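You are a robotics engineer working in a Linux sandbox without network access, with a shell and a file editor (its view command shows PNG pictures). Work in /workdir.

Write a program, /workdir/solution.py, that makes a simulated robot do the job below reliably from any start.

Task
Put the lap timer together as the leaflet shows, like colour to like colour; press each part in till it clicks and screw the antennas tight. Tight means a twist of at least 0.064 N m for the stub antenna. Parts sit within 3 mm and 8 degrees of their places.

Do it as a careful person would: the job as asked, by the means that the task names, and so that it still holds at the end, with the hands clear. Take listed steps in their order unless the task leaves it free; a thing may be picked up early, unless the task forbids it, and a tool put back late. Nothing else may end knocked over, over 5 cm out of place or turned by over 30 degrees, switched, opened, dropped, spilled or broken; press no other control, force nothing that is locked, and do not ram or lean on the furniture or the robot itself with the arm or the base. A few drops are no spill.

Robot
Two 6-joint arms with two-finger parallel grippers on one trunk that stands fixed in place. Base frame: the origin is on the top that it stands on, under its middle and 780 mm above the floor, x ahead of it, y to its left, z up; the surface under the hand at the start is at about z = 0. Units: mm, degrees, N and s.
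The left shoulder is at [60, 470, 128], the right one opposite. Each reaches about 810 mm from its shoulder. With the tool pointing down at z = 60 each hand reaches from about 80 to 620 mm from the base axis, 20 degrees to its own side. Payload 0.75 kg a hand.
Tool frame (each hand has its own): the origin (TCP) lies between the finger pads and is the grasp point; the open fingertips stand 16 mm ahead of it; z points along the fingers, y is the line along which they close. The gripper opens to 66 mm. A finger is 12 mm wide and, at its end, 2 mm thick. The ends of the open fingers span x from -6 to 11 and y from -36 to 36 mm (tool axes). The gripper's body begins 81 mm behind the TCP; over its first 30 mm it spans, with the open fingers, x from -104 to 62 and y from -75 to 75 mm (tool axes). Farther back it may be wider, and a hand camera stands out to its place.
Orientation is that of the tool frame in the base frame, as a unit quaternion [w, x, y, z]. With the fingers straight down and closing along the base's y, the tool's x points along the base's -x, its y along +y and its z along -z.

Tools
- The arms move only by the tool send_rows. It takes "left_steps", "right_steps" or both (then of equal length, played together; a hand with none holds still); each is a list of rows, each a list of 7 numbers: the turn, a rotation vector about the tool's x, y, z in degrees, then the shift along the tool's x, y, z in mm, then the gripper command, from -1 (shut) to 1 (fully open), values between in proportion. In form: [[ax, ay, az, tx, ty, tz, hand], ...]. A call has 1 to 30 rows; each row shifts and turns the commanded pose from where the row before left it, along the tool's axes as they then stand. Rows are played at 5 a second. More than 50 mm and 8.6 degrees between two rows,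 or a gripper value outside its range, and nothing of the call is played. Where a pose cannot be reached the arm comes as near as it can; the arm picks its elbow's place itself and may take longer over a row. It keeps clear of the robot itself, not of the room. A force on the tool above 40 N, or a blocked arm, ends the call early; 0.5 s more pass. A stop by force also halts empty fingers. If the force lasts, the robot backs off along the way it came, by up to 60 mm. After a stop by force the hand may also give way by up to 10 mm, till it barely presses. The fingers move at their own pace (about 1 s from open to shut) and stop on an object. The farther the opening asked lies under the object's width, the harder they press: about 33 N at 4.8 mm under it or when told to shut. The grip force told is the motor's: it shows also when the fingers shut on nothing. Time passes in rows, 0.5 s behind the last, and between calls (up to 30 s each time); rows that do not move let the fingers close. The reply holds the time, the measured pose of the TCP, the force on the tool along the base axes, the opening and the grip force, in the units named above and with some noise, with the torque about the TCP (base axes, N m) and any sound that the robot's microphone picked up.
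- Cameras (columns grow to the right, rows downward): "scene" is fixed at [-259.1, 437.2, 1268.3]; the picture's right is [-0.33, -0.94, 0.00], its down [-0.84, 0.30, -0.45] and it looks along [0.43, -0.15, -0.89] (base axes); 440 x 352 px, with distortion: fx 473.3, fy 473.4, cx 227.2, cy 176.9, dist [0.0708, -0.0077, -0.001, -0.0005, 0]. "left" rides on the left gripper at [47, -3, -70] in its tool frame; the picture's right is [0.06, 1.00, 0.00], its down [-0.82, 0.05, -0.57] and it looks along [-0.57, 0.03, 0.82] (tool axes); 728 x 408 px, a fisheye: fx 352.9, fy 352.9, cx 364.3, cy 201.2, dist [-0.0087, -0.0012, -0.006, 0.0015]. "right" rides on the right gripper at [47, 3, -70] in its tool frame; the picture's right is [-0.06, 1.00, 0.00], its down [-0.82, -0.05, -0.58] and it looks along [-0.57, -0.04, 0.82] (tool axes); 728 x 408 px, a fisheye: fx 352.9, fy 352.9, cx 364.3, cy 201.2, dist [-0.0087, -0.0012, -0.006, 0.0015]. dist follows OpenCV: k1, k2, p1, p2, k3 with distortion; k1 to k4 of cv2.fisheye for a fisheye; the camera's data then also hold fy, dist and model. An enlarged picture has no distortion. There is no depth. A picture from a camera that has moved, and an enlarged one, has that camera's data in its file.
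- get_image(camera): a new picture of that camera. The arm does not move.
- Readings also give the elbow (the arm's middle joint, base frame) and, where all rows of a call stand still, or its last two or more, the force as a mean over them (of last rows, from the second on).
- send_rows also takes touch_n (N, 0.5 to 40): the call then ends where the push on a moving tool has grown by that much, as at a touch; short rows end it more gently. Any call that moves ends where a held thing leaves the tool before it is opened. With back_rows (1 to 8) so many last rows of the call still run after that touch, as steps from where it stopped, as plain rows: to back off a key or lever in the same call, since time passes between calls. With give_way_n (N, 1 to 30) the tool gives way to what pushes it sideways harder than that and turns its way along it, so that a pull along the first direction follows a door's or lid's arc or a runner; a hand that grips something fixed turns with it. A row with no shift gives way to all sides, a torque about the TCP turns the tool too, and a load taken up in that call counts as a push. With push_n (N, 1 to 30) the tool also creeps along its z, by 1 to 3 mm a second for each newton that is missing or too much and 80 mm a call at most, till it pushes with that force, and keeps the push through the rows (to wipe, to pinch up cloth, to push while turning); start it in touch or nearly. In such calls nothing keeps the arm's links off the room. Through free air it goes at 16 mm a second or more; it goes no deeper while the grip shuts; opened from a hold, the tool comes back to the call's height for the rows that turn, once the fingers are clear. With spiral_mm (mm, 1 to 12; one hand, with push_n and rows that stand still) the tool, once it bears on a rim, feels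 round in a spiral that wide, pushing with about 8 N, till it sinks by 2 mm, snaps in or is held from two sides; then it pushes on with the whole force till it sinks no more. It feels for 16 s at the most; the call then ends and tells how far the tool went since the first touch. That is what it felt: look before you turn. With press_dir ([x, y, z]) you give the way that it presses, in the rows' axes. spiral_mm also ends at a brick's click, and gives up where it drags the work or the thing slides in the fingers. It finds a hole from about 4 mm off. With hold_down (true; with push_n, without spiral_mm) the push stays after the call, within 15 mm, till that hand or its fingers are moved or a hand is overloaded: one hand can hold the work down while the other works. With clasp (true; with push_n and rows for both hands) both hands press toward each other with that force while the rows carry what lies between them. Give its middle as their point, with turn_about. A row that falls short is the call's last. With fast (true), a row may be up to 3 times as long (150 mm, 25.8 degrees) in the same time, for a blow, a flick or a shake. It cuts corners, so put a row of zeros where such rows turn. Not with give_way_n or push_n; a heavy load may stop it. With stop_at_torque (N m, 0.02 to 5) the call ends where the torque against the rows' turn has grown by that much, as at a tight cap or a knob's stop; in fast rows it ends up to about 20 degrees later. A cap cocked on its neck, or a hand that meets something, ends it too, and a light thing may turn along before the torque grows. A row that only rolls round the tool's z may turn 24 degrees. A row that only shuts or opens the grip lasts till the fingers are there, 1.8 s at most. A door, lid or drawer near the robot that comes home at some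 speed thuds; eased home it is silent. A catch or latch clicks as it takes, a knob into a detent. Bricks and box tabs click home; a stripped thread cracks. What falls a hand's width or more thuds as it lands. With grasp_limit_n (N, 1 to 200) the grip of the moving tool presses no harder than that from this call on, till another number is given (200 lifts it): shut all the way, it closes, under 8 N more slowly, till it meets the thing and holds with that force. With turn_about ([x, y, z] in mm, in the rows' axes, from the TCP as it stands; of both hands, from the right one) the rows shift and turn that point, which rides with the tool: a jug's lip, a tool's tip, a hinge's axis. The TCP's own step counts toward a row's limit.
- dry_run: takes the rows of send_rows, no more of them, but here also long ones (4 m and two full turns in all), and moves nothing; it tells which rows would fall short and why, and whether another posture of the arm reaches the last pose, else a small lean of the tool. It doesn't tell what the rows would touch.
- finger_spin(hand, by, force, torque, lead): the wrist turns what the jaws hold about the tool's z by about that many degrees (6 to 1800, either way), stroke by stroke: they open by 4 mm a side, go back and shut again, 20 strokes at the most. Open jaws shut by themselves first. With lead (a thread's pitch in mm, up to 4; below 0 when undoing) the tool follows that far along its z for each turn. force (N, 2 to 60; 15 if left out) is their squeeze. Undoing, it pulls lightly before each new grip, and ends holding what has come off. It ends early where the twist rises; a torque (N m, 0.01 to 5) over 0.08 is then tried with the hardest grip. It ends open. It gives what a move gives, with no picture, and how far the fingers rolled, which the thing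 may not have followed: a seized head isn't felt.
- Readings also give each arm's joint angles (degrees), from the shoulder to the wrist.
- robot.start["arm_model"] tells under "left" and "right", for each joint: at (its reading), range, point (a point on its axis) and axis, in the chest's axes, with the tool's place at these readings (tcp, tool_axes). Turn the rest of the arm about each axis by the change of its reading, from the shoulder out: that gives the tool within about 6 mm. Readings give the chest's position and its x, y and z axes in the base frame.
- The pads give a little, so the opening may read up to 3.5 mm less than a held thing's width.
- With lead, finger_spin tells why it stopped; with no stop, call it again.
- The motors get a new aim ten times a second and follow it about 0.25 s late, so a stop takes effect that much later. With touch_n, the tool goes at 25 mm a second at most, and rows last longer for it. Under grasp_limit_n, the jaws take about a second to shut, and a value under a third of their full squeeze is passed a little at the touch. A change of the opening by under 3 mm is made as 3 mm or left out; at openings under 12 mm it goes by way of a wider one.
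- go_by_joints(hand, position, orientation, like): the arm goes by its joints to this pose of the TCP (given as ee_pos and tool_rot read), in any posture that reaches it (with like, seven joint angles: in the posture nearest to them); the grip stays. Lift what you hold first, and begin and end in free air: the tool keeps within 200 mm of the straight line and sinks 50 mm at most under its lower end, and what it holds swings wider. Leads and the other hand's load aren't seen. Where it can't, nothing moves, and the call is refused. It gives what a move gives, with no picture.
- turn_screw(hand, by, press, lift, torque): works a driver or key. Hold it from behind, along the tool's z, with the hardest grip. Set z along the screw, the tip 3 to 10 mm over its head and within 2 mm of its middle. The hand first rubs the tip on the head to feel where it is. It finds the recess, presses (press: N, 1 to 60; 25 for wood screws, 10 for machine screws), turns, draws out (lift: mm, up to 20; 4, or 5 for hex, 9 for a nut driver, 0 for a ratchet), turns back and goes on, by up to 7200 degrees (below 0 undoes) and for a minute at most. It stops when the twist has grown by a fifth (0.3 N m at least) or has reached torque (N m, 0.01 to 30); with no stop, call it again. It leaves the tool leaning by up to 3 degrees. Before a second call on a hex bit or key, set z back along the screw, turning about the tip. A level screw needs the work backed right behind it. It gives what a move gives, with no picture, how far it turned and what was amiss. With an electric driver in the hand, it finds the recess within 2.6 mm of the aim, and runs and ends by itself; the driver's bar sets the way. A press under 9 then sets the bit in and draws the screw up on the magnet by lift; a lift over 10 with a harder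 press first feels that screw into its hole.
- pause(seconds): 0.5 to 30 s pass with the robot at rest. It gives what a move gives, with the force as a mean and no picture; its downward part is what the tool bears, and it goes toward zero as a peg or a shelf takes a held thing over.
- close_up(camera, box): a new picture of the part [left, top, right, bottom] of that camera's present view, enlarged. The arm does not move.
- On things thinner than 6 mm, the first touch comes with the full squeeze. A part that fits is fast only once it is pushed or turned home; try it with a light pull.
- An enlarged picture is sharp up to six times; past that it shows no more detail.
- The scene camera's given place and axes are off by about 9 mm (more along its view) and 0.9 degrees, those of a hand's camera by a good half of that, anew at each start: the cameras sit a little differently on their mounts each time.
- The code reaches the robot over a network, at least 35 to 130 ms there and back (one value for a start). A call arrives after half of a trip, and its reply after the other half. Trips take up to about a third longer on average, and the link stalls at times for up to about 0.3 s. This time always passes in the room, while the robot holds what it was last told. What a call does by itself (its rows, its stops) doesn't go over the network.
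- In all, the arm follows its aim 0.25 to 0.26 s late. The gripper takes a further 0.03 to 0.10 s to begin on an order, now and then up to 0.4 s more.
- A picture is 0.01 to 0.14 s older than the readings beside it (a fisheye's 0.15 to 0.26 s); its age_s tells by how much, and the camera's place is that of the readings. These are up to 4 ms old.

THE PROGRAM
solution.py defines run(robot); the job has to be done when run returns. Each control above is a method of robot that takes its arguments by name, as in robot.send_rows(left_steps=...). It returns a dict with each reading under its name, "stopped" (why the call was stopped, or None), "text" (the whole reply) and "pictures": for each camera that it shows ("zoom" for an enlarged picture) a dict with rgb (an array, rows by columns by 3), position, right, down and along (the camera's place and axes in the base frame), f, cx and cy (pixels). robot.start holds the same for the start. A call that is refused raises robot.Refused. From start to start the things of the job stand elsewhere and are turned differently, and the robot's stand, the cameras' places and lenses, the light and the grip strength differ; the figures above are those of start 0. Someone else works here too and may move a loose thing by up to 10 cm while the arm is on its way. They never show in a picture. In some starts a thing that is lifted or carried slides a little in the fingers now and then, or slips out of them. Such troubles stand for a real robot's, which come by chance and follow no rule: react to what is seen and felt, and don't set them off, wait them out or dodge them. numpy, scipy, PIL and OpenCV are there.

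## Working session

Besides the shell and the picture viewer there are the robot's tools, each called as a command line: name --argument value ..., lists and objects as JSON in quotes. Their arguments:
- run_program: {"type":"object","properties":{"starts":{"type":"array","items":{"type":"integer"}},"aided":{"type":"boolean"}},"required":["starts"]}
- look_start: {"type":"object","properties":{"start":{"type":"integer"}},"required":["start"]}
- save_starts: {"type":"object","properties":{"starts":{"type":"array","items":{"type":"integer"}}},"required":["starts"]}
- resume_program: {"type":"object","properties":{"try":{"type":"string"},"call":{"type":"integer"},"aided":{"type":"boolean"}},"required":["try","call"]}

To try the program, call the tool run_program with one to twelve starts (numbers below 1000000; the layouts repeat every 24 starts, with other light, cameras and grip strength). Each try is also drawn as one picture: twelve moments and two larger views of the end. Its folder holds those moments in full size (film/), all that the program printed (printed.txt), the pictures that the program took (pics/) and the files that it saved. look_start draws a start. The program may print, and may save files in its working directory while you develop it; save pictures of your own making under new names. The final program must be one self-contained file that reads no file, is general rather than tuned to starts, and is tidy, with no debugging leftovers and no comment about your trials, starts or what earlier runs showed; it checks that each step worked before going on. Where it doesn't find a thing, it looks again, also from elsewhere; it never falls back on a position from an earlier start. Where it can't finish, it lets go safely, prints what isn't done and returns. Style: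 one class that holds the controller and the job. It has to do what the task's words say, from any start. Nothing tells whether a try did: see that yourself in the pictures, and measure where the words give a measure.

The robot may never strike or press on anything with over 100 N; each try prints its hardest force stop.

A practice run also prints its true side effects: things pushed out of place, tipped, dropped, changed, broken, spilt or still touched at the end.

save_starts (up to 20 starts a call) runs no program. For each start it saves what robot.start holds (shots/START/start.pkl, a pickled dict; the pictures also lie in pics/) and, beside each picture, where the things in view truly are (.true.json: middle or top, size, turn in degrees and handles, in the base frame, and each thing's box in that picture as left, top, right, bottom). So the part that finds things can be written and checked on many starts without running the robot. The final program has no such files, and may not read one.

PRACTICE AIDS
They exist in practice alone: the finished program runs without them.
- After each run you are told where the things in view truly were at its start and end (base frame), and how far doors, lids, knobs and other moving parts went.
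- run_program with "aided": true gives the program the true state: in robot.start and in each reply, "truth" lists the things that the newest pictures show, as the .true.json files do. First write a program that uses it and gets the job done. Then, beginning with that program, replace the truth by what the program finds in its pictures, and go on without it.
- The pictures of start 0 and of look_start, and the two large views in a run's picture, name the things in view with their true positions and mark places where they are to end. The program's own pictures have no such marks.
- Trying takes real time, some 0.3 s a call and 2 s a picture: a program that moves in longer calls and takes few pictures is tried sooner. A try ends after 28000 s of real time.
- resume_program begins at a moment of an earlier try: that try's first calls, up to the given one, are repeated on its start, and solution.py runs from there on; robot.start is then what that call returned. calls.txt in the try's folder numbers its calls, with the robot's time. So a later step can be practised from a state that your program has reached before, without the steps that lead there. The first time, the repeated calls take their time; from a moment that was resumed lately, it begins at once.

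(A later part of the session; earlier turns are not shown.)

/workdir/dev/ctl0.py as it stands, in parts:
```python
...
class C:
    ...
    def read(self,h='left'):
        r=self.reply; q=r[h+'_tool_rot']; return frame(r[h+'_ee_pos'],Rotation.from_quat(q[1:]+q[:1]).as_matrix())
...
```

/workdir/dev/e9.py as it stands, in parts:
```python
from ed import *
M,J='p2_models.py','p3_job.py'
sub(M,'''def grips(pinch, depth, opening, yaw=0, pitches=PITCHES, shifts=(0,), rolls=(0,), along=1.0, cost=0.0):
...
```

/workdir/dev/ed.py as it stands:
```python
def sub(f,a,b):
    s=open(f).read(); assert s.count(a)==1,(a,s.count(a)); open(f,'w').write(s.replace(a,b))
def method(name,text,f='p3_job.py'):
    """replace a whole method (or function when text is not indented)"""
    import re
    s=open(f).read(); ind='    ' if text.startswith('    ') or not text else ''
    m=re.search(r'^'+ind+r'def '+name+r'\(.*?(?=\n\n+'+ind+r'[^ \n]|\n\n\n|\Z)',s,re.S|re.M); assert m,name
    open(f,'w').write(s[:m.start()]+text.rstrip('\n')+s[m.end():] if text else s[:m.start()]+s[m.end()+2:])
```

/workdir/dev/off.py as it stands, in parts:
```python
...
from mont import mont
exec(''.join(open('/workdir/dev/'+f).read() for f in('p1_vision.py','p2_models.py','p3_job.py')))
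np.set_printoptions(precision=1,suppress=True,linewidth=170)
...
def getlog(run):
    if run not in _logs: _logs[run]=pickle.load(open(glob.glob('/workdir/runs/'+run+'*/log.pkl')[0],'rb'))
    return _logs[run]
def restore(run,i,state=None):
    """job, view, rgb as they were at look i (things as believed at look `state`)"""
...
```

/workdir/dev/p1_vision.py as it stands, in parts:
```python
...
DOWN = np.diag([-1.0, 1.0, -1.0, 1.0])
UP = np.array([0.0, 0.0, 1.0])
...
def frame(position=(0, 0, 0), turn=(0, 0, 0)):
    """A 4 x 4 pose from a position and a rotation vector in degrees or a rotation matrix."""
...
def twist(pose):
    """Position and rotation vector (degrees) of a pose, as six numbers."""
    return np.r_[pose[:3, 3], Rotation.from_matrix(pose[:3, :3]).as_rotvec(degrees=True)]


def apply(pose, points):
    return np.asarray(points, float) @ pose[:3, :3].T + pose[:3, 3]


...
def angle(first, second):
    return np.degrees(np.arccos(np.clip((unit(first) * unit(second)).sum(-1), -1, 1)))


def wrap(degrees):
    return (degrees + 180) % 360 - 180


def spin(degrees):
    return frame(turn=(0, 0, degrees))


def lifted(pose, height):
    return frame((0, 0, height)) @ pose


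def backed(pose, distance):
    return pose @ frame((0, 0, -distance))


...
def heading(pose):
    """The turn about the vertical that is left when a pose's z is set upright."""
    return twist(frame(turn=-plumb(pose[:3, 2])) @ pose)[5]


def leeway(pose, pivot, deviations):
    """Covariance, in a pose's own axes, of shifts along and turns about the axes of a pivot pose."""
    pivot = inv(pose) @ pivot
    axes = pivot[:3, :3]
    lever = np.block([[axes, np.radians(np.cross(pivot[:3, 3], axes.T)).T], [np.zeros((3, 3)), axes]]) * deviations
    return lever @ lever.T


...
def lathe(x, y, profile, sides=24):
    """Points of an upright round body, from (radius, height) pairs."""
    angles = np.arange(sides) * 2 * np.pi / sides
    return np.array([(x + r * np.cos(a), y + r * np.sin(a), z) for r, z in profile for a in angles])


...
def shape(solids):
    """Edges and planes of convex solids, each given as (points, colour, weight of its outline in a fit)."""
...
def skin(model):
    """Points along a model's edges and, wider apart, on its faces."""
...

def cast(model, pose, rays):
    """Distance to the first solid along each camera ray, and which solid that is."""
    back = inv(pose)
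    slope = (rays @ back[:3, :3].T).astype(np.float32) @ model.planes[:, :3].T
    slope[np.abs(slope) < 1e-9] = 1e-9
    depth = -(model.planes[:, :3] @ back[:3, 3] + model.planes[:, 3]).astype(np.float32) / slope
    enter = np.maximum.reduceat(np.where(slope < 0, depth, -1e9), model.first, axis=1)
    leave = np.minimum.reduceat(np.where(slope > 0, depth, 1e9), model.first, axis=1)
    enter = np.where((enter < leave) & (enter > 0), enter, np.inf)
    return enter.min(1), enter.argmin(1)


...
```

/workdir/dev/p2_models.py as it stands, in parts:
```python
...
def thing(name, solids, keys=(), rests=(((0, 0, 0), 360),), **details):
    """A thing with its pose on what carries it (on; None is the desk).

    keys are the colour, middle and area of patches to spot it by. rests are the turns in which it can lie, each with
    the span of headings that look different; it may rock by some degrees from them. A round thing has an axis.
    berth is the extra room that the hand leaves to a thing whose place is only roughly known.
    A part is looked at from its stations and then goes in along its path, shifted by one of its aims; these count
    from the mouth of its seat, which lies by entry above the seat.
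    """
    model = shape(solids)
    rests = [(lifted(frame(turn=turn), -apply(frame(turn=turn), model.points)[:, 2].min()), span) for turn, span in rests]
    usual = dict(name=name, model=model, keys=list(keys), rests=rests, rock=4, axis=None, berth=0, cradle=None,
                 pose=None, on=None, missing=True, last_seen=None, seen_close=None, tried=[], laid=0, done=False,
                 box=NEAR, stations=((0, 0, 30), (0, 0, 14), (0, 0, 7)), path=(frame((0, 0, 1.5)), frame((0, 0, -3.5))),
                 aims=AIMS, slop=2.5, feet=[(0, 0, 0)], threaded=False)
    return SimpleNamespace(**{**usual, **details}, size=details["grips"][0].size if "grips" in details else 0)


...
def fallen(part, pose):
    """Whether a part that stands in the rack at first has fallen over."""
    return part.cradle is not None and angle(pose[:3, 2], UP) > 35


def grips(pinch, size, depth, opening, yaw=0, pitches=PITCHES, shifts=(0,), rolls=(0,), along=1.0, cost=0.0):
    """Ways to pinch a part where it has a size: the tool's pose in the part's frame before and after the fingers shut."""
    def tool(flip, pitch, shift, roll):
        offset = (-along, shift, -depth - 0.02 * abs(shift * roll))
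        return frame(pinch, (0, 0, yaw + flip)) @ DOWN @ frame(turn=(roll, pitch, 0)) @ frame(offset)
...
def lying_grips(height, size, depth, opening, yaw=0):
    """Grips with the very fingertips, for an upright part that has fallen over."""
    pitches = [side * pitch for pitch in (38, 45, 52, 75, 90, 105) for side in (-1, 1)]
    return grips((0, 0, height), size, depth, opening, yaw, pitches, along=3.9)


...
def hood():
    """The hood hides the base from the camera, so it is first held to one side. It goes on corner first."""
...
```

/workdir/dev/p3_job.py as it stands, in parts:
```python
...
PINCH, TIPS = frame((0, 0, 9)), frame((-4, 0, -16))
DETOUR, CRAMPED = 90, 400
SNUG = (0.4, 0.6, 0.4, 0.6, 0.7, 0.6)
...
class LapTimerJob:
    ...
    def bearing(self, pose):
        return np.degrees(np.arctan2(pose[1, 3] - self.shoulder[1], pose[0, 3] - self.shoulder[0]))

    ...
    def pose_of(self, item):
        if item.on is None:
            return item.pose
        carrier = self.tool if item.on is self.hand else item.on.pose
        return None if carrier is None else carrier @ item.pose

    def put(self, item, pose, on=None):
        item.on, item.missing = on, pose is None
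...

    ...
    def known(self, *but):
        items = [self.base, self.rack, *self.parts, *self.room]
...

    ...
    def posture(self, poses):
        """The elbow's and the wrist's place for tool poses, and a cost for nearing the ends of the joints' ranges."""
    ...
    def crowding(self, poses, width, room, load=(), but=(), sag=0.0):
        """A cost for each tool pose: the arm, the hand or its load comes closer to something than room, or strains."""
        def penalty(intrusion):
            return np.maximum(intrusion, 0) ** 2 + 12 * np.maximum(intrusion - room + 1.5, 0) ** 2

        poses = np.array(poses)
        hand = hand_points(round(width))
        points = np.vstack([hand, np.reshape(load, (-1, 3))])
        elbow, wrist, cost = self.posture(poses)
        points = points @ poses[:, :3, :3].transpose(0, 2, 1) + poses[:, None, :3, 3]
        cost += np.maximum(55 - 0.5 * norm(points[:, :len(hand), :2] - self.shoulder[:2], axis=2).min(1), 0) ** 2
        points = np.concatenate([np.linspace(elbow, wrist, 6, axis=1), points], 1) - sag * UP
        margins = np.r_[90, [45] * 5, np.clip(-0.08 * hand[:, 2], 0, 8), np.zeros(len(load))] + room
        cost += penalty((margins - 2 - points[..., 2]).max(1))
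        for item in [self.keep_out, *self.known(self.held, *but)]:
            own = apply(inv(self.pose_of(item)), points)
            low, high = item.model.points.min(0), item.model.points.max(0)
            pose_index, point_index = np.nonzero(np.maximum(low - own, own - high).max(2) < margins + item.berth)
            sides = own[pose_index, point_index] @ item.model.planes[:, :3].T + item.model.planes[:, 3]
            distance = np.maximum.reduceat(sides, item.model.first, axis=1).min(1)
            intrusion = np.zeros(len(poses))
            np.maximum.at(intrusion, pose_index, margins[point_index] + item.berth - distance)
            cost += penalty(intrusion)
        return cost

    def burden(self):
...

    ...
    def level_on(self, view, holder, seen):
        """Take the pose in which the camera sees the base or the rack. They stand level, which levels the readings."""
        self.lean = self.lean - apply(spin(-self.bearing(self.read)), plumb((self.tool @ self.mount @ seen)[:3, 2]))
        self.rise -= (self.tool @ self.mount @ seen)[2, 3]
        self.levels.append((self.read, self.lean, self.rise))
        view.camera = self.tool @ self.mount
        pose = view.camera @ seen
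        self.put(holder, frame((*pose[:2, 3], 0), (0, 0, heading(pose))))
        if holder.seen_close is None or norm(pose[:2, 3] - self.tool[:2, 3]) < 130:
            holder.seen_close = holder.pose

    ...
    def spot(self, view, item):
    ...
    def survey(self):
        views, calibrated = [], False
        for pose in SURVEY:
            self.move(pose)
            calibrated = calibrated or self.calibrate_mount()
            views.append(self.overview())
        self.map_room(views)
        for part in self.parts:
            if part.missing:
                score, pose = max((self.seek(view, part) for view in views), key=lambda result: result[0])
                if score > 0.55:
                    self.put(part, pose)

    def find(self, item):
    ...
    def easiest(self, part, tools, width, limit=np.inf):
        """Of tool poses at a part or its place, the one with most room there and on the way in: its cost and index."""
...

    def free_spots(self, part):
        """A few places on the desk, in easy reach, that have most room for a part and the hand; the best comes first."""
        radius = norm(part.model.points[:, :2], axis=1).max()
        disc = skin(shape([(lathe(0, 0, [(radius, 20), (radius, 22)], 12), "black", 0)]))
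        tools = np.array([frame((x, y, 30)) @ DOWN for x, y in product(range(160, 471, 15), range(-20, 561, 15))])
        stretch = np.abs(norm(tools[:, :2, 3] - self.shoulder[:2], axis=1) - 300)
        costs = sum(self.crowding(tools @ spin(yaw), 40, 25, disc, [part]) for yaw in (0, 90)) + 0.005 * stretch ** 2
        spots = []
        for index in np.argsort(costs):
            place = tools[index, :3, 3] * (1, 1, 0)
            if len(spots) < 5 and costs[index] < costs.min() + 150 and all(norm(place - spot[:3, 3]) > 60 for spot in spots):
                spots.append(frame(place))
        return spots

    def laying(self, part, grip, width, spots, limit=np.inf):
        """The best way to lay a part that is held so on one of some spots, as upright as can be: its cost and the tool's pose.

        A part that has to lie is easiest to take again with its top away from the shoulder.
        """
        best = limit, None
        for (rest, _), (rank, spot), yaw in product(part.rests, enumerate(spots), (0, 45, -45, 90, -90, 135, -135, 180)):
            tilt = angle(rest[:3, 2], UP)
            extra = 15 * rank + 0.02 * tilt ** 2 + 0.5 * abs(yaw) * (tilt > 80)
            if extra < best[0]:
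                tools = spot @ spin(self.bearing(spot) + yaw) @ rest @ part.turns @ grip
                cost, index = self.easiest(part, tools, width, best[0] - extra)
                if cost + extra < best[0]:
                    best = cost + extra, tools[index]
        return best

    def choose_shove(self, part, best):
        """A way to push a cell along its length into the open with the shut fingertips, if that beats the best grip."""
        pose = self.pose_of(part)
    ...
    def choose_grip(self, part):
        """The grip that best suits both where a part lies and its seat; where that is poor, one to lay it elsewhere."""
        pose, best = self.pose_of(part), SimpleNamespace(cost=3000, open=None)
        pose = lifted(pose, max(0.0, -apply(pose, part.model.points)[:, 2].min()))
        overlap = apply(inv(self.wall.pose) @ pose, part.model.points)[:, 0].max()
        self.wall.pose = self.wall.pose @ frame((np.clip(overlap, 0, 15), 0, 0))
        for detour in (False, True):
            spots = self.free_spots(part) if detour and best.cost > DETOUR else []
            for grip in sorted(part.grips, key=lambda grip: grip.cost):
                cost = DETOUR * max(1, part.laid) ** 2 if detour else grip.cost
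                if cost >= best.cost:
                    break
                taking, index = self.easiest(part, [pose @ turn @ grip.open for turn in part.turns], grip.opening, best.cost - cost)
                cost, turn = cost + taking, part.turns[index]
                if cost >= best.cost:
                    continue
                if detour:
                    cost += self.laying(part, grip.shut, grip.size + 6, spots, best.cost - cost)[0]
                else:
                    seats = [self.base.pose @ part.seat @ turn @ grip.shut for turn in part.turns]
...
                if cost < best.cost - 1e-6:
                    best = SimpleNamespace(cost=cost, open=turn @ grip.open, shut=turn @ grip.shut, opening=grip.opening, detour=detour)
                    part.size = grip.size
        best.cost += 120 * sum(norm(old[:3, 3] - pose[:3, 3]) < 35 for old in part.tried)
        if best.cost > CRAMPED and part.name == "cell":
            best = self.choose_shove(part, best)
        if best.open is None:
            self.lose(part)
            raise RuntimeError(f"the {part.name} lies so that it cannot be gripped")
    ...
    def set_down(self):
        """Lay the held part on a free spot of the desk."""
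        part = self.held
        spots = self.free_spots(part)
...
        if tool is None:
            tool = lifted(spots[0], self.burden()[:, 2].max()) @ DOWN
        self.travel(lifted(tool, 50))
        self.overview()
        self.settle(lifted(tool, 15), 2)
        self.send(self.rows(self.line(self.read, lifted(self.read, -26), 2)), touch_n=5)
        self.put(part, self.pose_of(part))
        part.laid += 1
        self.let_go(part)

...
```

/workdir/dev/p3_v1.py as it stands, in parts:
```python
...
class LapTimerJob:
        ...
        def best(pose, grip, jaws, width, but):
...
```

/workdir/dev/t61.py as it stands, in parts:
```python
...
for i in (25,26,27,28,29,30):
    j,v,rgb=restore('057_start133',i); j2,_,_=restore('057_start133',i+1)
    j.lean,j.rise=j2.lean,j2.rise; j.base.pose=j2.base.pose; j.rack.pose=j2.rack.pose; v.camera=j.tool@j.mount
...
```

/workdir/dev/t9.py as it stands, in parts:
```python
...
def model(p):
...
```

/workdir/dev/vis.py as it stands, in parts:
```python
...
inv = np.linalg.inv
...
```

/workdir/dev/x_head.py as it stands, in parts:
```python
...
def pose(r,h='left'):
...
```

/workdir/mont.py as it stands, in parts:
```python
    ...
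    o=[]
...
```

```bash
cd /workdir/dev && cat > t62.py <<'E'
from off import *
j,v,rgb=restore('057_start133',31); p=j.parts[2]
for pos,turn in (([324.8,295.2,25.6],[90.1,-1.5,-1.6]),([400,200,4.5],[0,90,0]),([400,200,13],[90,0,0]),([200,250,4.5],[0,-90,0]),([280,230,24.5],[0,90,0]),([280,100,18.5],[69.3,69.3,69.3])):
    j.put(p,frame(pos,turn)); t=time.time()
    try: g=j.choose_grip(p); print('%.0f'%g.cost,g.detour,p.size,twist(p.pose@g.open@DOWN),'%.1f'%(time.time()-t))
    except RuntimeError as e: print(e)
E
python3 t62.py
```

```text
278 True 9 [323.8 264.3  41.  -12.  -11.5 -91.4] 3.3
408 True 26 [ 426.4  200.    18.    23.5   -0.  -178.5] 2.8
321 True 9 [400.  176.6  26.5 -11.8  11.8  89.4] 2.9
265 True 26 [162.1 250.   19.5   0.   -0.  180. ] 3.6
262 True 26 [317.9 230.   39.5   0.    0.    0. ] 3.1
281 True 9 [ 307.1  100.    33.5   -0.     0.  -180. ] 3.7
```

```bash
cd /workdir/dev && python3 - <<'E'
from ed import *
sub('p2_models.py','yaw, pitches, along=3.9)','yaw, pitches, along=3.9, cost=-60)')
E
cat >> t62.py <<'E'
print('details')
for pos,turn in (([324.8,295.2,25.6],[90.1,-1.5,-1.6]),([400,200,4.5],[0,90,0]),([200,250,4.5],[0,-90,0]),([300,450,4.5],[0,90,0]),([300,450,13],[90,0,0])):
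    pose=frame(pos,turn); j.put(p,pose); out=[]
    for g in p.grips[18:]:
        a=j.easiest(p,[pose@t@g.open for t in p.turns],g.opening); b=j.easiest(p,[j.base.pose@p.seat@t@g.shut for t in p.turns],g.size+5)
        out.append((g.cost+a[0]+b[0],g.cost,a[0],b[0],g.size,angle((pose@p.turns[a[1]]@g.open)[:3,2],-UP)))
    print(pos); print(np.array(sorted(out)[:3]))
E
python3 t62.py
```

```text
236 False 9 [323.3 251.9  34.9  30.4  29.5 -88.3] 3.3
408 True 26 [ 426.4  200.    18.    23.5   -0.  -178.5] 3.1
321 True 9 [400.  176.6  26.5 -11.8  11.8  89.4] 3.2
265 True 26 [162.1 250.   19.5   0.   -0.  180. ] 3.2
261 False 26 [321.8 230.   37.9  68.9   0.  166.3] 3.0
281 True 9 [ 307.1  100.    33.5   -0.     0.  -180. ] 3.0
details
[324.8, 295.2, 25.6]
[[235.9  75.2  65.5  95.2   9.   38.1]
 [235.9  75.2  65.5  95.2   9.   38.1]
 [326.2  41.2  98.4 186.6   9.   45.1]]
[400, 200, 4.5]
[[117306.3     75.2 116907.2    323.9     26.      38. ]
 [117313.4     75.2 116907.2    331.      26.      38. ]
 [140023.6     75.2 139688.6    259.8     26.      38. ]]
[200, 250, 4.5]
[[12888.7    75.2 12489.6   323.9    26.     38. ]
 [12895.8    75.2 12489.6   331.     26.     38. ]
 [14163.9    75.2 13828.9   259.8    26.     38. ]]
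[300, 450, 4.5]
[[11432.6    75.2 11033.5   323.9    26.     38. ]
 [11439.6    75.2 11033.5   331.     26.     38. ]
 [11716.3    41.2 11568.5   106.6    26.     45. ]]
[300, 450, 13]
[[1444.2   75.2 1273.8   95.2    9.    38. ]
 [1444.2   75.2 1273.8   95.2    9.    38. ]
 [3503.8   41.2 3275.9  186.6    9.    45. ]]
```

```bash
cd /workdir/dev && cat > t63.py <<'E'
from off import *
import sys
k=int(sys.argv[1]); rng=np.random.default_rng(k)
for n in range(136,148,2):
    run='059_start%d'%(n+int(sys.argv[2])); log=getlog(run)
    i=next(i for i,l in enumerate(log) if l['things'][2+k][2]=='hand')
    j,v,rgb=restore(run,i); p=j.parts[k]; j.base.seen_close=j.base.pose
    rest=p.rests[rng.integers(len(p.rests)) if k<9 else 0][0]
    pose=frame((rng.uniform(200,400),rng.uniform(180,200),0))@spin(rng.uniform(0,360))@rest; j.put(p,pose); out='%s tilt %.0f:'%(run,angle(pose[:3,2],UP))
    for step in range(4):
        try: g=j.choose_grip(p)
        except RuntimeError as e: out+=' '+str(e); break
        out+=' [%.0f %s size %d]'%(g.cost,'D' if g.detour else 'direct',p.size)
        if not g.detour: break
        j.put(p,j.tool@inv(g.shut),j.hand); c,tool=j.laying(p,g.shut,p.size+6,j.free_spots(p)); q=tool@inv(g.shut); j.put(p,q); p.laid+=1
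        out+=' -> %s dir %.0f'%(q[:3,3].round(),wrap(np.degrees(np.arctan2(q[1,2],q[0,2]))-j.bearing(q)))
    print(out)
E
(python3 t63.py 2 0 > a0.txt & python3 t63.py 4 1 > a1.txt; wait); cat a0.txt a1.txt;  (python3 t63.py 10 0 > a0.txt & python3 t63.py 0 1 > a1.txt; wait); cat a0.txt a1.txt
```

```text
059_start136 tilt 90: [472 D size 9] -> [175. 280.  13.] dir -90 [260 D size 9] -> [175. 280.  13.] dir -90 [530 D size 9] -> [175. 280.  13.] dir -90 [980 D size 9] -> [175. 280.  13.] dir -90
059_start138 tilt 90: [1149 D size 26] -> [175. 220.   4.] dir 90 [269 D size 26] -> [175. 220.   4.] dir 0 [525 D size 26] -> [175. 220.   4.] dir 0 [975 D size 26] -> [175. 220.   4.] dir 0
059_start140 tilt 90: [378 D size 9] -> [160. 235.  13.] dir -90 [269 D size 9] -> [160. 235.  13.] dir -90 [539 D size 9] -> [160. 235.  13.] dir -90 [989 D size 9] -> [160. 235.  13.] dir -90
059_start142 tilt 90: [453 D size 26] -> [175. 190.   4.] dir 0 [255 D size 26] -> [175. 190.   4.] dir 0 [525 D size 26] -> [175. 190.   4.] dir 0 [629 direct size 26]
059_start144 tilt 90: [313 direct size 9]
059_start146 tilt 90: [422 D size 26] -> [160. 220.   4.] dir 45 [256 D size 26] -> [160. 220.   4.] dir 0 [525 D size 26] -> [160. 220.   4.] dir 0 [975 D size 26] -> [160. 220.   4.] dir 0
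059_start137 tilt 90: [900 D size 58] -> [160. 220.   6.] dir -45 [270 D size 58] -> [160. 220.   6.] dir 0 [524 D size 58] -> [160. 220.   6.] dir 0 [548 direct size 58]
059_start139 tilt 90: [1085 D size 58] -> [205. 220.   6.] dir 0 [254 D size 58] -> [205. 220.   6.] dir 0 [378 direct size 58]
059_start141 tilt 90: [1366 D size 58] -> [175. 295.   6.] dir 45 [268 D size 58] -> [415. 220.   6.] dir 0 [538 D size 58] -> [415. 220.   6.] dir 0 [988 D size 58] -> [415. 220.   6.] dir 0
059_start143 tilt 90: [1019 D size 58] -> [160. 235.   1.] dir -45 [272 D size 58] -> [160. 235.   1.] dir 0 [525 D size 58] -> [160. 235.   1.] dir 0 [840 direct size 58]
059_start145 tilt 90: [1721 D size 58] -> [370. 445.   6.] dir 45 [268 D size 58] -> [370. 445.   6.] dir 0 [536 D size 58] -> [370. 445.   6.] dir 0 [986 D size 58] -> [370. 445.   6.] dir 0
059_start147 tilt 90: [1112 D size 58] -> [430. 100.   6.] dir 0 [291 D size 58] -> [430. 100.   6.] dir 0 [561 D size 58] -> [430. 100.   6.] dir 0 [1011 D size 58] -> [430. 100.   6.] dir 0
059_start136 tilt 88: [264 D size 16] -> [325. 520.   7.] dir 0 [264 D size 16] -> [325. 520.   7.] dir 0 [534 D size 16] -> [325. 520.   7.] dir 0 [984 D size 16] -> [325. 520.   7.] dir 0
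059_start138 tilt 88: the antenna lies so that it cannot be gripped
059_start140 tilt 88: the antenna lies so that it cannot be gripped
059_start142 tilt 88: the antenna lies so that it cannot be gripped
059_start144 tilt 88: [813 D size 16] -> [355. 505.   7.] dir 0 [175 direct size 16]
059_start146 tilt 88: [735 D size 16] -> [295. 460.   7.] dir 45 [262 D size 16] -> [295. 460.   7.] dir 0 [531 D size 16] -> [295. 460.   7.] dir 0 [981 D size 16] -> [295. 460.   7.] dir 0
059_start137 tilt 90: [1086 D size 9] -> [430. 520.  13.] dir -90 [274 D size 9] -> [430. 520.  13.] dir -90 [544 D size 9] -> [430. 520.  13.] dir -90 [824 direct size 9]
059_start139 tilt 90: [386 D size 9] -> [190. 205.  13.] dir -90 [259 D size 9] -> [190. 205.  13.] dir -90 [529 D size 9] -> [190. 205.  13.] dir -90 [979 D size 9] -> [190. 205.  13.] dir -90
059_start141 tilt 90: [271 D size 9] -> [160. 190.  13.] dir -90 [270 D size 9] -> [160. 190.  13.] dir -90 [540 D size 9] -> [160. 190.  13.] dir -90 [990 D size 9] -> [160. 190.  13.] dir -90
059_start143 tilt 90: [476 D size 9] -> [160. 220.  13.] dir -90 [270 D size 9] -> [160. 220.  13.] dir -90 [540 D size 9] -> [160. 220.  13.] dir -90 [990 D size 9] -> [160. 220.  13.] dir -90
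059_start145 tilt 90: [384 D size 9] -> [370. 445.  13.] dir -90 [260 D size 9] -> [370. 445.  13.] dir -90 [530 D size 9] -> [370. 445.  13.] dir -90 [980 D size 9] -> [370. 445.  13.] dir -90
059_start147 tilt 90: [480 D size 9] -> [160. 190.  13.] dir -90 [270 D size 9] -> [160. 190.  13.] dir -90 [540 D size 9] -> [160. 190.  13.] dir -90 [990 D size 9] -> [160. 190.  13.] dir -90
```

```bash
cd /workdir/dev && cat > t64.py <<'E'
from off import *
import sys
k=int(sys.argv[1])
for n in range(136+int(sys.argv[2]),148,3):
    run='059_start%d'%n; log=getlog(run)
    i=next(i for i,l in enumerate(log) if l['things'][2+k][2]=='hand')
    j,v,rgb=restore(run,i); p=j.parts[k]; j.put(p,None); t=time.time()
    ways=[(g.cost+j.easiest(p,[j.base.pose@p.seat@t@g.shut for t in p.turns],g.size+5)[0],g) for g in p.grips]
    for rest,span in p.rests:
        if span==1: continue
        ok=[]
        for c,g in ways:
            for turn in p.turns:
                s=angle((rest@turn@g.open)[:3,2],-UP)
                if s<53 and c<600: ok.append((c+0.03*s*s,rest@turn@g.open,g,s))
        ok.sort(key=lambda o:o[0]); best=(1e9,)
        spots=np.array([frame((x,y,0)) for x,y in product(range(130,501,30),range(-110,581,30))])
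        disc=skin(shape([(lathe(0,0,[(35,-30),(35,-28)],12),'black',0)]))
        free=j.crowding(lifted(spots@DOWN,230),0,0,apply(frame((0,0,252)),disc),[p])<1e9
        seen=[]
        for c,tool,g,s in ok:
            if c>best[0] or any(np.abs(tool-o).max()<0.3 or (abs(tool[2,:3]-o[2,:3]).max()<0.02) for o in seen): continue
            seen.append(tool)
            for yaw in range(0,360,30):
                T=spots@spin(yaw)@tool; T=T[j.posture(T)[2]<200]
                if not len(T): continue
                a,ix=j.easiest(p,T,g.opening,best[0]-c+0.03*s*s); a-=0.03*s*s
                if c+a<best[0]: best=(c+a,c,s,g.size,T[ix][:3,3].round(),wrap(np.degrees(np.arctan2(-T[ix][1,2],-T[ix][0,2]))-j.bearing(T[ix])).round(),T[ix][2,0].round(1))
        print(run,p.name,twist(rest)[3:],len(seen),[np.round(b,1) for b in best],'%.0fs'%(time.time()-t),flush=True)
E
(timeout 250 python3 t64.py 2 0 > a0.txt & timeout 250 python3 t64.py 4 1 > a1.txt; wait); cat a0.txt a1.txt | sed 's/np.float64//g; s/np.int64//g; s/array//g';  (timeout 200 python3 t64.py 10 2 > a0.txt & timeout 200 python3 t64.py 0 1 > a1.txt; wait); cat a0.txt a1.txt | sed 's/np.float64//g; s/np.int64//g; s/array//g'
```

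```text
059_start136 green card [ 0. 90.  0.] 2 [(154.0), (141.0), (52.0), (26), ([490., -67.,  17.]), (141.0), (-0.8)] 12s
059_start136 green card [90.  0.  0.] 2 [(143.6), (140.1), (52.0), (9), ([490., -70.,  25.]), (141.0), (-0.8)] 20s
059_start139 green card [ 0. 90.  0.] 2 [(155.6), (141.6), (52.0), (26), ([417., -80.,  17.]), (-123.0), (-0.8)] 13s
059_start139 green card [90.  0.  0.] 2 [(142.2), (138.8), (52.0), (9), ([420., -80.,  25.]), (-123.0), (-0.8)] 19s
059_start142 green card [ 0. 90.  0.] 2 [(154.4), (141.3), (52.0), (26), ([417., -80.,  17.]), (-123.0), (-0.8)] 14s
059_start142 green card [90.  0.  0.] 2 [(142.5), (138.8), (52.0), (9), ([420., -80.,  25.]), (-123.0), (-0.8)] 20s
059_start145 green card [ 0. 90.  0.] 2 [(154.7), (141.3), (52.0), (26), ([460., -67.,  17.]), (143.0), (-0.8)] 12s
059_start145 green card [90.  0.  0.] 2 [(145.5), (141.6), (52.0), (9), ([460., -70.,  25.]), (143.0), (-0.8)] 23s
059_start137 processor [ 0. 90.  0.] 3 [(672.8), (592.2), (38.0), (58), ([160., 328.,  11.]), (-35.0), (0.6)] 17s
059_start137 processor [-127.3   -0.  -127.3] 1 [(195.3), (140.2), (52.0), (58), ([160., 202.,  20.]), (160.0), (-0.8)] 23s
059_start140 processor [ 0. 90.  0.] 2 [(481.0), (355.6), (52.0), (58), ([456., -90.,  14.]), (-155.0), (-0.8)] 12s
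059_start140 processor [-127.3   -0.  -127.3] 1 [(142.4), (139.4), (52.0), (58), ([454., -89.,  20.]), (-155.0), (-0.8)] 18s
059_start143 processor [ 0. 90.  0.] 3 [(357.7), (226.3), (52.0), (58), ([456., -90.,  14.]), (-155.0), (-0.8)] 20s
059_start143 processor [-127.3   -0.  -127.3] 1 [(154.2), (139.4), (52.0), (58), ([454., -89.,  20.]), (-155.0), (-0.8)] 26s
059_start146 processor [ 0. 90.  0.] 2 [(1593.1), (533.5), (45.0), (58), ([160., 198.,   8.]), (160.0), (-0.7)] 13s
059_start146 processor [-127.3   -0.  -127.3] 2 [(534.6), (240.7), (45.0), (58), ([160., 355.,  16.]), (-41.0), (0.7)] 22s
059_start138 antenna [ 0. 88.  0.] 6 [(139.2), (131.6), (50.0), (16), ([430., 393.,  19.]), (132.0), (-0.8)] 27s
059_start141 antenna [ 0. 88.  0.] 4 [(136.5), (131.3), (50.0), (16), ([430., -27.,  19.]), (113.0), (-0.8)] 15s
059_start144 antenna [ 0. 88.  0.] 6 [(139.1), (131.7), (50.0), (16), ([437., 460.,  19.]), (151.0), (-0.8)] 29s
059_start147 antenna [ 0. 88.  0.] 4 [(137.7), (131.8), (50.0), (16), ([460., -49.,  19.]), (142.0), (-0.8)] 16s
059_start137 red card [ 0. 90.  0.] 2 [(186.7), (137.5), (52.0), (26), ([438., 272.,  17.]), (-92.0), (-0.8)] 12s
059_start137 red card [90.  0.  0.] 2 [(145.0), (138.8), (52.0), (9), ([400., 140.,  25.]), (134.0), (-0.8)] 22s
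059_start140 red card [ 0. 90.  0.] 3 [(299.8), (292.4), (38.0), (26), ([176., -50.,  14.]), (77.0), (0.6)] 19s
059_start140 red card [90.  0.  0.] 2 [(180.8), (170.1), (45.0), (9), ([174., -50.,  21.]), (78.0), (0.7)] 29s
059_start143 red card [ 0. 90.  0.] 2 [(195.8), (161.7), (52.0), (26), ([362., -42.,  17.]), (120.0), (-0.8)] 12s
059_start143 red card [90.  0.  0.] 2 [(150.9), (139.6), (52.0), (9), ([190., 200.,  25.]), (154.0), (-0.8)] 22s
059_start146 red card [ 0. 90.  0.] 2 [(485.8), (478.4), (38.0), (26), ([160., 354.,  14.]), (-41.0), (0.6)] 13s
059_start146 red card [90.  0.  0.] 2 [(152.4), (138.6), (52.0), (9), ([190., 200.,  25.]), (154.0), (-0.8)] 20s
```

```bash
cd /workdir/dev && cat > t65.py <<'E'
from off import *
import sys
k=int(sys.argv[1])
for n in range(136+int(sys.argv[2]),148,2):
    run='059_start%d'%n; log=getlog(run)
    i=next(i for i,l in enumerate(log) if l['things'][2+k][2]=='hand')
    j,v,rgb=restore(run,i); p=j.parts[k]; j.put(p,None); t=time.time()
    ways=[(j.easiest(p,[j.base.pose@p.seat@t@g.shut for t in p.turns],g.size+5)[0],g) for g in p.grips]
    rest=p.rests[0][0]; rest=frame(-apply(rest,p.model.points.mean(0))*(1,1,0))@rest
    ok=[]
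    for c,g in ways:
        for turn in p.turns:
            s=angle((rest@turn@g.open)[:3,2],-UP)
            if s<53 and c<600: ok.append((c,rest@turn@g.open,g,s))
    ok.sort(key=lambda o:o[0]); H=j.pose_of(j.hood)
    spots=np.array([frame(apply(H,(x,y,46.5))) for x,y in product((-32,32),(-60,-30,0,30,60))]); seen=[]; out=[]
    for c,tool,g,s in ok:
        if any(abs(tool[2,:3]-o[2,:3]).max()<0.02 for o in seen): continue
        seen.append(tool)
        T=np.vstack([spots@spin(yaw)@tool for yaw in range(0,360,20)])
        a,ix=j.easiest(p,T,g.opening)
        out.append('%.0f+%.0f s%.0f %s lean%.0f'%(a,c,s,'camdown' if T[ix][2,0]<0 else 'camup',wrap(np.degrees(np.arctan2(-T[ix][1,2],-T[ix][0,2]))-j.bearing(T[ix]))))
    print(n,p.name,' | '.join(out),'%.0fs'%(time.time()-t),flush=True)
E
(timeout 250 python3 t65.py 2 0 > a0.txt & timeout 250 python3 t65.py 0 1 > a1.txt; wait); cat a0.txt a1.txt; timeout 250 python3 t65.py 4 1
```

```text
136 green card 140+47 s52 camup lean-66 | 146+48 s52 camdown lean-103 | 330+74 s45 camup lean-61 | 832+75 s45 camdown lean-61 | 74+228 s38 camup lean-60 | 76+284 s38 camdown lean-163 5s
138 green card 147+47 s52 camdown lean-119 | 140+48 s52 camup lean-63 | 325+76 s45 camup lean-18 | 812+76 s45 camdown lean-90 | 71+249 s38 camup lean-17 5s
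140 green card 157+48 s52 camdown lean-124 | 158+48 s52 camup lean-82 | 347+103 s45 camup lean-114 | 724+107 s45 camdown lean-89 | 77+136 s38 camup lean21 | 87+443 s38 camdown lean-124 5s
142 green card 157+47 s52 camup lean-143 | 162+48 s52 camdown lean-143 | 124+65 s45 camdown lean-155 | 120+66 s45 camup lean-24 | 89+85 s38 camdown lean-143 | 80+88 s38 camup lean12 5s
144 green card 140+47 s52 camup lean-133 | 131+48 s52 camdown lean-112 | 315+76 s45 camup lean-117 | 934+79 s45 camdown lean-102 | 67+244 s38 camup lean-116 | 70+305 s38 camdown lean-112 5s
146 green card 173+47 s52 camup lean-98 | 153+48 s52 camdown lean-127 | 340+84 s45 camup lean-140 | 998+86 s45 camdown lean-47 | 82+277 s38 camup lean-126 | 84+346 s38 camdown lean-127 4s
137 red card 156+44 s52 camdown lean-114 | 142+46 s52 camup lean21 | 342+68 s45 camup lean-113 | 70+155 s38 camup lean42 | 773+283 s45 camdown lean-36 5s
139 red card 156+49 s52 camup lean-135 | 148+52 s52 camdown lean45 | 715+65 s45 camdown lean-71 | 103+65 s45 camup lean12 | 65+88 s38 camup lean44 | 83+191 s38 camdown lean45 5s
141 red card 162+50 s52 camup lean-39 | 368+69 s45 camup lean-143 | 83+128 s38 camup lean-39 3s
143 red card 157+68 s52 camdown lean-152 | 331+81 s45 camup lean45 | 140+98 s52 camup lean43 | 70+146 s38 camup lean44 4s
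145 red card 145+47 s52 camup lean-32 | 326+77 s45 camup lean23 | 70+305 s38 camup lean16 3s
147 red card 189+142 s52 camup lean-107 | 123+165 s45 camup lean-67 | 87+344 s38 camup lean44 3s
137 processor 90+53 s52 camup lean-53 | 248+133 s45 camup lean-54 | 44+474 s38 camup lean-34 2s
139 processor 127+47 s52 camup lean-49 | 89+48 s52 camdown lean-69 | 69+64 s45 camdown lean-70 | 63+66 s45 camup lean-49 | 45+90 s38 camup lean-69 | 51+99 s38 camdown lean-70 4s
141 processor 454+172 s45 camup lean-97 | 351+229 s52 camup lean-38 | 66+565 s38 camup lean-96 2s
143 processor 89+119 s52 camup lean-105 | 95+133 s52 camdown lean-106 | 196+204 s45 camup lean-106 | 150+242 s45 camdown lean-32 3s
145 processor 87+66 s52 camup lean-31 | 82+140 s45 camup lean-50 | 45+495 s38 camup lean-49 2s
147 processor 83+254 s45 camup lean-107 | 80+284 s45 camdown lean-107 | 97+568 s52 camdown lean-107 | 202+576 s52 camup lean-105 3s
```

```bash
cd /workdir/dev && cat > e10.py <<'E'
from ed import *
V,M,J='p1_vision.py','p2_models.py','p3_job.py'
sub(V,'''def cast(model, pose, rays):''','''def clearance(model, points):
    """How far points in a model's frame lie outside its solids; below zero inside."""
    return np.maximum.reduceat(points @ model.planes[:, :3].T + model.planes[:, 3], model.first, axis=1).min(1)


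def cast(model, pose, rays):''')
sub(J,'''            sides = own[pose_index, point_index] @ item.model.planes[:, :3].T + item.model.planes[:, 3]
            distance = np.maximum.reduceat(sides, item.model.first, axis=1).min(1)
''','''            distance = clearance(item.model, own[pose_index, point_index])
''')
sub(M,'''    model = shape(solids)
    rests = [(lifted(frame(turn=turn), -apply(frame(turn=turn), model.points)[:, 2].min()), span) for turn, span in rests]
''','''    def resting(turn):
        points = apply(frame(turn=turn), model.points)
        return frame(-points.min(0) - np.ptp(points, axis=0) * (0.5, 0.5, 0), turn)

    model = shape(solids)
    rests = [(resting(turn), span) for turn, span in rests]
''')
method('easiest','''    def hardship(self, part, tools, width, limit=np.inf):
        """A cost for each tool pose at a part or its place: the slant, the lack of room there and on the way in, old misses."""
        tools = np.array(tools)
        slant = angle(tools[:, :3, 2], -UP)
        costs = 0.03 * slant ** 2 + np.where(slant > 56, np.inf, 0) + 0.02 * angle(tools[:, :3, 0], self.read[:3, 0])
        for old in part.tried:
            costs += 60 * ((norm(tools[:, :3, 3] - old[:3, 3], axis=1) < 10) & (np.abs(tools - old)[:, :3, :3].max((1, 2)) < 0.2))
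        for back, room, share in ((0, 5, 1), (25, 7, 0.3), (55, 10, 0.2)):
            hopeful = costs < limit
            if hopeful.any():
                costs[hopeful] += share * self.crowding(backed(tools[hopeful], back), width, room, but=[part])
        return costs

    def easiest(self, part, tools, width, limit=np.inf):
        costs = self.hardship(part, tools, width, limit)
        return costs.min(), costs.argmin()

    def seating(self, part, grip, limit):
        """The cost of bringing a part to its seat with a grip."""
        seats = [self.base.pose @ part.seat @ turn @ grip.shut for turn in part.turns]
        return self.easiest(part, seats, grip.size + 5, limit)[0]
''')
method('free_spots','''    def free_spots(self, part):
        """A few places in easy reach that have most room for a part and the hand; the best comes first.

        A flat part may also be laid on the hood, from where a slanted hand can take it without touching the desk.
        """
        radius = max(norm(apply(rest, part.model.points)[:, :2], axis=1).max() for rest, _ in part.rests)
        disc = skin(shape([(lathe(0, 0, [(radius, 20), (radius, 22)], 12), "black", 0)]))
        tools = np.array([frame((x, y, 30)) @ DOWN for x, y in product(range(160, 471, 15), range(-20, 561, 15))])
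        stretch = np.abs(norm(tools[:, :2, 3] - self.shoulder[:2], axis=1) - 300)
        costs = sum(self.crowding(tools @ spin(yaw), 40, 25, disc, [part]) for yaw in (0, 90)) + 0.005 * stretch ** 2
        spots = []
        for index in np.argsort(costs):
            place = tools[index, :3, 3] * (1, 1, 0)
            if len(spots) < 8 and costs[index] < costs.min() + 150 and all(norm(place - spot[:3, 3]) > 60 for spot in spots):
                spots.append(frame(place))
        if part.axis is None and part is not self.hood and self.hood.pose is not None:
            spots += [frame(apply(self.pose_of(self.hood), (x, y, 46.5))) for x, y in product((-28, 28), (-56, 56))]
        return spots

    def places(self, part):
        """Poses in which to lay a part aside, each with the cost of taking it from there to its seat; the best comes first."""
        ranks, poses = zip(*((rank, spot @ spin(yaw) @ rest) for rank, spot in enumerate(self.free_spots(part))
                             for rest, span in part.rests for yaw in range(0, span, 30)))
        poses, costs = np.array(poses), np.full(len(poses), 2.0 * CRAMPED)
        for grip in sorted(part.grips, key=lambda grip: grip.cost):
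            limits = np.minimum(costs - SLIGHT, costs.min() + 250) - grip.cost
            seating = self.seating(part, grip, limits.max())
            for turn in part.turns if seating < min(CRAMPED, limits.max()) else ():
                taking = self.hardship(part, poses @ turn @ grip.open, grip.opening, limits - seating)
                costs = np.where(taking < limits - seating, np.minimum(costs, grip.cost + seating + taking), costs)
        return sorted(zip(costs + 6 * np.array(ranks), poses), key=lambda place: place[0])
''')
method('laying','''    def laying(self, part, grip, width, places, limit=np.inf):
        """The best way to lay a part that is held so in one of some places: its cost and the tool's pose."""
        best = limit, None
        for onward, pose in places:
            if onward < best[0]:
                tools = pose @ part.turns @ grip
                cost, index = self.easiest(part, tools, width, best[0] - onward)
                if cost + onward < best[0]:
                    best = cost + onward, tools[index]
        return best

    def borne(self, part):
        """A part's pose as seen, raised as far as it seems sunk into the desk or, if it has fallen, into another thing."""
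        pose = self.pose_of(part)
        pose = lifted(pose, max(0.0, -apply(pose, part.model.points)[:, 2].min()))
        for height in range(9 * fallen(part, pose)):
            points = apply(lifted(pose, height), part.model.points)
            if all(clearance(o.model, apply(inv(self.pose_of(o)), points)).min() > -0.5 for o in self.known(part)):
                return lifted(pose, height)
        return pose
''')
sub(J,'''        pose, best = self.pose_of(part), SimpleNamespace(cost=3000, open=None)
        pose = lifted(pose, max(0.0, -apply(pose, part.model.points)[:, 2].min()))
''','''        pose, best = self.borne(part), SimpleNamespace(cost=3000, open=None)
''')
sub(J,'spots = self.free_spots(part) if detour and best.cost > DETOUR else []','places = self.places(part) if detour and best.cost > DETOUR else []')
sub(J,'grip.size + 6, spots, best.cost - cost)[0]','grip.size + 6, places, best.cost - cost)[0]')
sub(J,'''                    seats = [self.base.pose @ part.seat @ turn @ grip.shut for turn in part.turns]
                    cost += self.easiest(part, seats, grip.size + 5, best.cost - cost)[0]
''','''                    cost += self.seating(part, grip, best.cost - cost)
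''')
sub(J,'''        """Lay the held part on a free spot of the desk."""
        part = self.held
        spots = self.free_spots(part)
        tool = self.laying(part, inv(part.pose), part.size + 6, spots)[1]
        if tool is None:
            tool = lifted(spots[0], self.burden()[:, 2].max()) @ DOWN
''','''        """Lay the held part aside."""
        part = self.held
        tool = self.laying(part, inv(part.pose), part.size + 6, self.places(part))[1]
        if tool is None:
            tool = lifted(self.free_spots(part)[0], self.burden()[:, 2].max()) @ DOWN
''')
sub(J,'DETOUR, CRAMPED = 90, 400','SLIGHT, DETOUR, CRAMPED = 15, 90, 400')
E
python3 e10.py && sed -i 's/c,tool=j.laying(p,g.shut,p.size+6,j.free_spots(p))/c,tool=j.laying(p,g.shut,p.size+6,j.places(p))/; s/    print(out)/    print(out,"%.0fs"%(time.time()-t0),flush=True)/; s/    for step in range(4):/    t0=time.time()\n    for step in range(3):/' t63.py && (timeout 280 python3 t63.py 2 0 > a0.txt & timeout 280 python3 t63.py 4 1 > a1.txt; wait); cat a0.txt a1.txt;  (timeout 280 python3 t63.py 10 0 > a0.txt & timeout 280 python3 t63.py 0 1 > a1.txt; wait); cat a0.txt a1.txt
```

```text
059_start136 tilt 90: [365 D size 9] -> [306. 508.  54.] dir -69 [144 direct size 9] 25s
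059_start138 tilt 90: [528 D size 26] -> [317. 462.  52.] dir -118 [207 direct size 26] 23s
059_start140 tilt 90: [359 D size 9] -> [386. 524.  55.] dir -129 [147 direct size 9] 23s
059_start142 tilt 90: [882 D size 26] -> [165. 173.   4.] dir 130 [177 direct size 26] 32s
059_start144 tilt 90: [316 direct size 9] 10s
059_start146 tilt 90: [478 D size 26] -> [338. 536.  44.] dir -133 [220 direct size 26] 27s
059_start137 tilt 90: [535 D size 58] -> [346. 477.  52.] dir -121 [153 direct size 58] 22s
059_start139 tilt 90: [358 D size 58] -> [378. 452.  50.] dir -57 [155 direct size 58] 25s
059_start141 tilt 90: [1867 D size 58] -> [286. 504.  48.] dir -99 [155 direct size 58] 21s
059_start143 tilt 90: [1101 D size 58] -> [291. 459.  46.] dir -117 [329 direct size 58] 22s
059_start145 tilt 90: [1612 D size 58] -> [275. 473.  51.] dir -91 [158 direct size 58] 26s
059_start147 tilt 90: [277 D size 58] -> [289. 461.  45.] dir -118 [163 direct size 58] 19s
059_start136 tilt 88: [305 D size 16] -> [342. 550.   7.] dir -136 [206 direct size 16] 49s
059_start138 tilt 88: [1137 D size 16] -> [385. 522.   7.] dir -159 [166 direct size 16] 56s
059_start140 tilt 88: the antenna lies so that it cannot be gripped 17s
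059_start142 tilt 88: [2017 D size 16] -> [175. 155.   7.] dir 160 [167 direct size 16] 65s
059_start144 tilt 88: [715 D size 16] -> [445. 537.   7.] dir -160 [142 direct size 16] 32s
059_start146 tilt 88: [442 D size 16] -> [342. 550.   7.] dir -136 [204 direct size 16] 29s
059_start137 tilt 90: [871 D size 9] -> [319. 451.  59.] dir 34 [145 direct size 9] 25s
059_start139 tilt 90: [387 D size 9] -> [150. 173.  13.] dir 133 [149 direct size 9] 31s
059_start141 tilt 90: [272 D size 9] -> [286. 505.  55.] dir -99 [151 direct size 9] 28s
059_start143 tilt 90: [261 D size 9] -> [291. 460.  57.] dir -117 [145 direct size 9] 30s
059_start145 tilt 90: [364 D size 9] -> [385. 540.  13.] dir -102 [151 direct size 9] 26s
059_start147 tilt 90: [248 D size 9] -> [389. 488.  52.] dir -93 [146 direct size 9] 24s
```

```bash
cd /workdir/dev && python3 - <<'E'
from ed import *
J='p3_job.py'
sub(J,'''                if score > 0.55:
                    self.put(part, pose)
''','''                if score > 0.55:
                    self.put(part, on_desk(pose) if part is self.hood else pose)
''')
sub(J,'''        self.put(holder, frame((*pose[:2, 3], 0), (0, 0, heading(pose))))
''','''        self.put(holder, on_desk(pose))
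''')
sub(J,'''        pose = self.pose_of(part)
        pose = frame((*pose[:2, 3], 9), (0, 0, heading(pose)))
''','''        pose = lifted(on_desk(self.pose_of(part)), 9)
''')
sub('p1_vision.py','''def leeway(''','''def on_desk(pose):
    return frame((*pose[:2, 3], 0), (0, 0, heading(pose)))


def leeway(''')
E
cat > t66.py <<'E'
from off import *
import sys
for run,k,pos,turn in (('059_start136',5,(420,200,22),(0,180,0)),('059_start137',5,(180,230,11),(0,90,0)),('059_start139',5,(200,230,11),(0,-90,0)),('059_start144',5,(148,-3,22),(0,180,0)),('059_start140',6,(150,300,9),(0,0,80)),('059_start141',7,(156,94,9),(0,0,0)),('059_start144',8,(314,590,0),(0,0,90)))[int(sys.argv[1])::2]:
    log=getlog(run)
    i=next(i for i,l in enumerate(log) if l['things'][2+k][2]=='hand')
    j,v,rgb=restore(run,i); p=j.parts[k]; j.put(p,frame(pos,turn)); out='%s %s:'%(run,p.name)
    t0=time.time(); P=j.places(p); out+=' places %.0fs %s'%(time.time()-t0,[(round(c),q[:2,3].round().tolist(),round(angle(q[:3,2],UP))) for c,q in P[:2]])
    t0=time.time()
    for step in range(3):
        try: g=j.choose_grip(p)
        except RuntimeError as e: out+=' '+str(e); break
        if not g.opening: out+=' shove'; break
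        out+=' [%.0f %s]'%(g.cost,'D' if g.detour else 'direct')
        if not g.detour: break
        j.put(p,j.tool@inv(g.shut),j.hand); c,tool=j.laying(p,g.shut,p.size+6,j.places(p)); q=tool@inv(g.shut); j.put(p,q); p.laid+=1
        out+=' -> %s tilt %.0f'%(q[:3,3].round(),angle(q[:3,2],UP))
    print(out,"%.0fs"%(time.time()-t0),flush=True)
E
(timeout 280 python3 t66.py 0 > a0.txt & timeout 280 python3 t66.py 1 > a1.txt; wait); cat a0.txt a1.txt
```

```text
059_start136 beeper: places 14s [(6, [175.0, 280.0], 0), (77, [170.0, 289.0], 51)] [1126 D] -> [175. 280.  22.] tilt 180 [1078 D] -> [175. 280.  22.] tilt 180 [1348 D] -> [175. 280.  22.] tilt 180 100s
059_start139 beeper: places 34s [(3, [205.0, 205.0], 0), (9, [190.0, 265.0], 0)] [191 D] -> [205. 194.   3.] tilt 51 [64 direct] 71s
059_start140 cell: places 6s [(3, [160.0, 250.0], 0), (3, [160.0, 250.0], 0)] [7 direct] 0s
059_start144 hood: places 9s [(3, [310.0, 505.0], 0), (3, [310.0, 505.0], 0)] [261 direct] 9s
059_start137 beeper: places 19s [(2, [430.0, 520.0], 0), (9, [160.0, 250.0], 0)] [188 D] -> [419. 520.   3.] tilt 51 [73 direct] 44s
059_start144 beeper: places 28s [(3, [340.0, 460.0], 0), (9, [160.0, 265.0], 0)] [999 D] -> [340. 460.  22.] tilt 180 [1005 D] -> [340. 460.  22.] tilt 180 [1275 D] -> [340. 460.  22.] tilt 180 169s
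059_start141 cell: places 4s [(3, [160.0, 265.0], 0), (3, [160.0, 265.0], 0)] [9 direct] 0s
```

```bash
cd /workdir/dev && python3 - <<'E'
from ed import *
method('places','''    def places(self, part):
        """Poses in which to lay a part aside, each with the cost of taking it from there to its seat; the best comes first."""
        spots, places = self.free_spots(part), []
        ways = sorted(((grip.cost + self.seating(part, grip, CRAMPED - grip.cost), grip) for grip in part.grips
                       if grip.cost < CRAMPED), key=lambda way: way[0])
        for rest, span in part.rests:
            ranks, poses = map(np.array, zip(*((rank, spot @ spin(yaw) @ rest) for rank, spot in enumerate(spots)
                                               for yaw in range(0, span, 30))))
            costs = np.full(len(poses), 3.0 * CRAMPED)
            for (cost, grip), turn in product((way for way in ways if way[0] < CRAMPED), part.turns):
                limits = np.minimum(costs - 25, costs.min() + 40) - cost
                if limits.max() > 0:
                    taking = self.hardship(part, poses @ turn @ grip.open, grip.opening, limits)
                    costs = np.where(taking < limits, cost + taking, costs)
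            places += zip(costs + 6 * ranks, poses)
        return sorted(places, key=lambda place: place[0])
''')
sub('p3_job.py','SLIGHT, DETOUR, CRAMPED = 15, 90, 400','DETOUR, CRAMPED = 90, 400')
sub('p3_job.py','len(spots) < 8','len(spots) < 6')
E
(timeout 280 python3 t66.py 0 > a0.txt & timeout 280 python3 t66.py 1 > a1.txt; wait); cat a0.txt a1.txt
```

```text
059_start136 beeper: places 16s [(8, [175.0, 280.0], 0), (77, [170.0, 289.0], 51)] [1526 D] -> [175. 280.  22.] tilt 180 [1478 D] -> [175. 280.  22.] tilt 180 [1748 D] -> [175. 280.  22.] tilt 180 100s
059_start139 beeper: places 33s [(4, [205.0, 205.0], 0), (10, [190.0, 265.0], 0)] [191 D] -> [205. 194.   3.] tilt 51 [64 direct] 68s
059_start140 cell: places 9s [(3, [160.0, 250.0], 0), (3, [160.0, 250.0], 0)] [7 direct] 0s
059_start144 hood: places 10s [(3, [310.0, 505.0], 0), (3, [310.0, 505.0], 0)] [261 direct] 11s
059_start137 beeper: places 21s [(3, [430.0, 520.0], 0), (10, [160.0, 250.0], 0)] [196 D] -> [430. 531.   3.] tilt 51 [67 direct] 44s
059_start144 beeper: places 28s [(3, [340.0, 460.0], 0), (10, [160.0, 265.0], 0)] [1399 D] -> [340. 460.  22.] tilt 180 [1405 D] -> [340. 460.  22.] tilt 180 [1675 D] -> [340. 460.  22.] tilt 180 168s
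059_start141 cell: places 5s [(3, [160.0, 265.0], 0), (3, [160.0, 265.0], 0)] [9 direct] 0s
```

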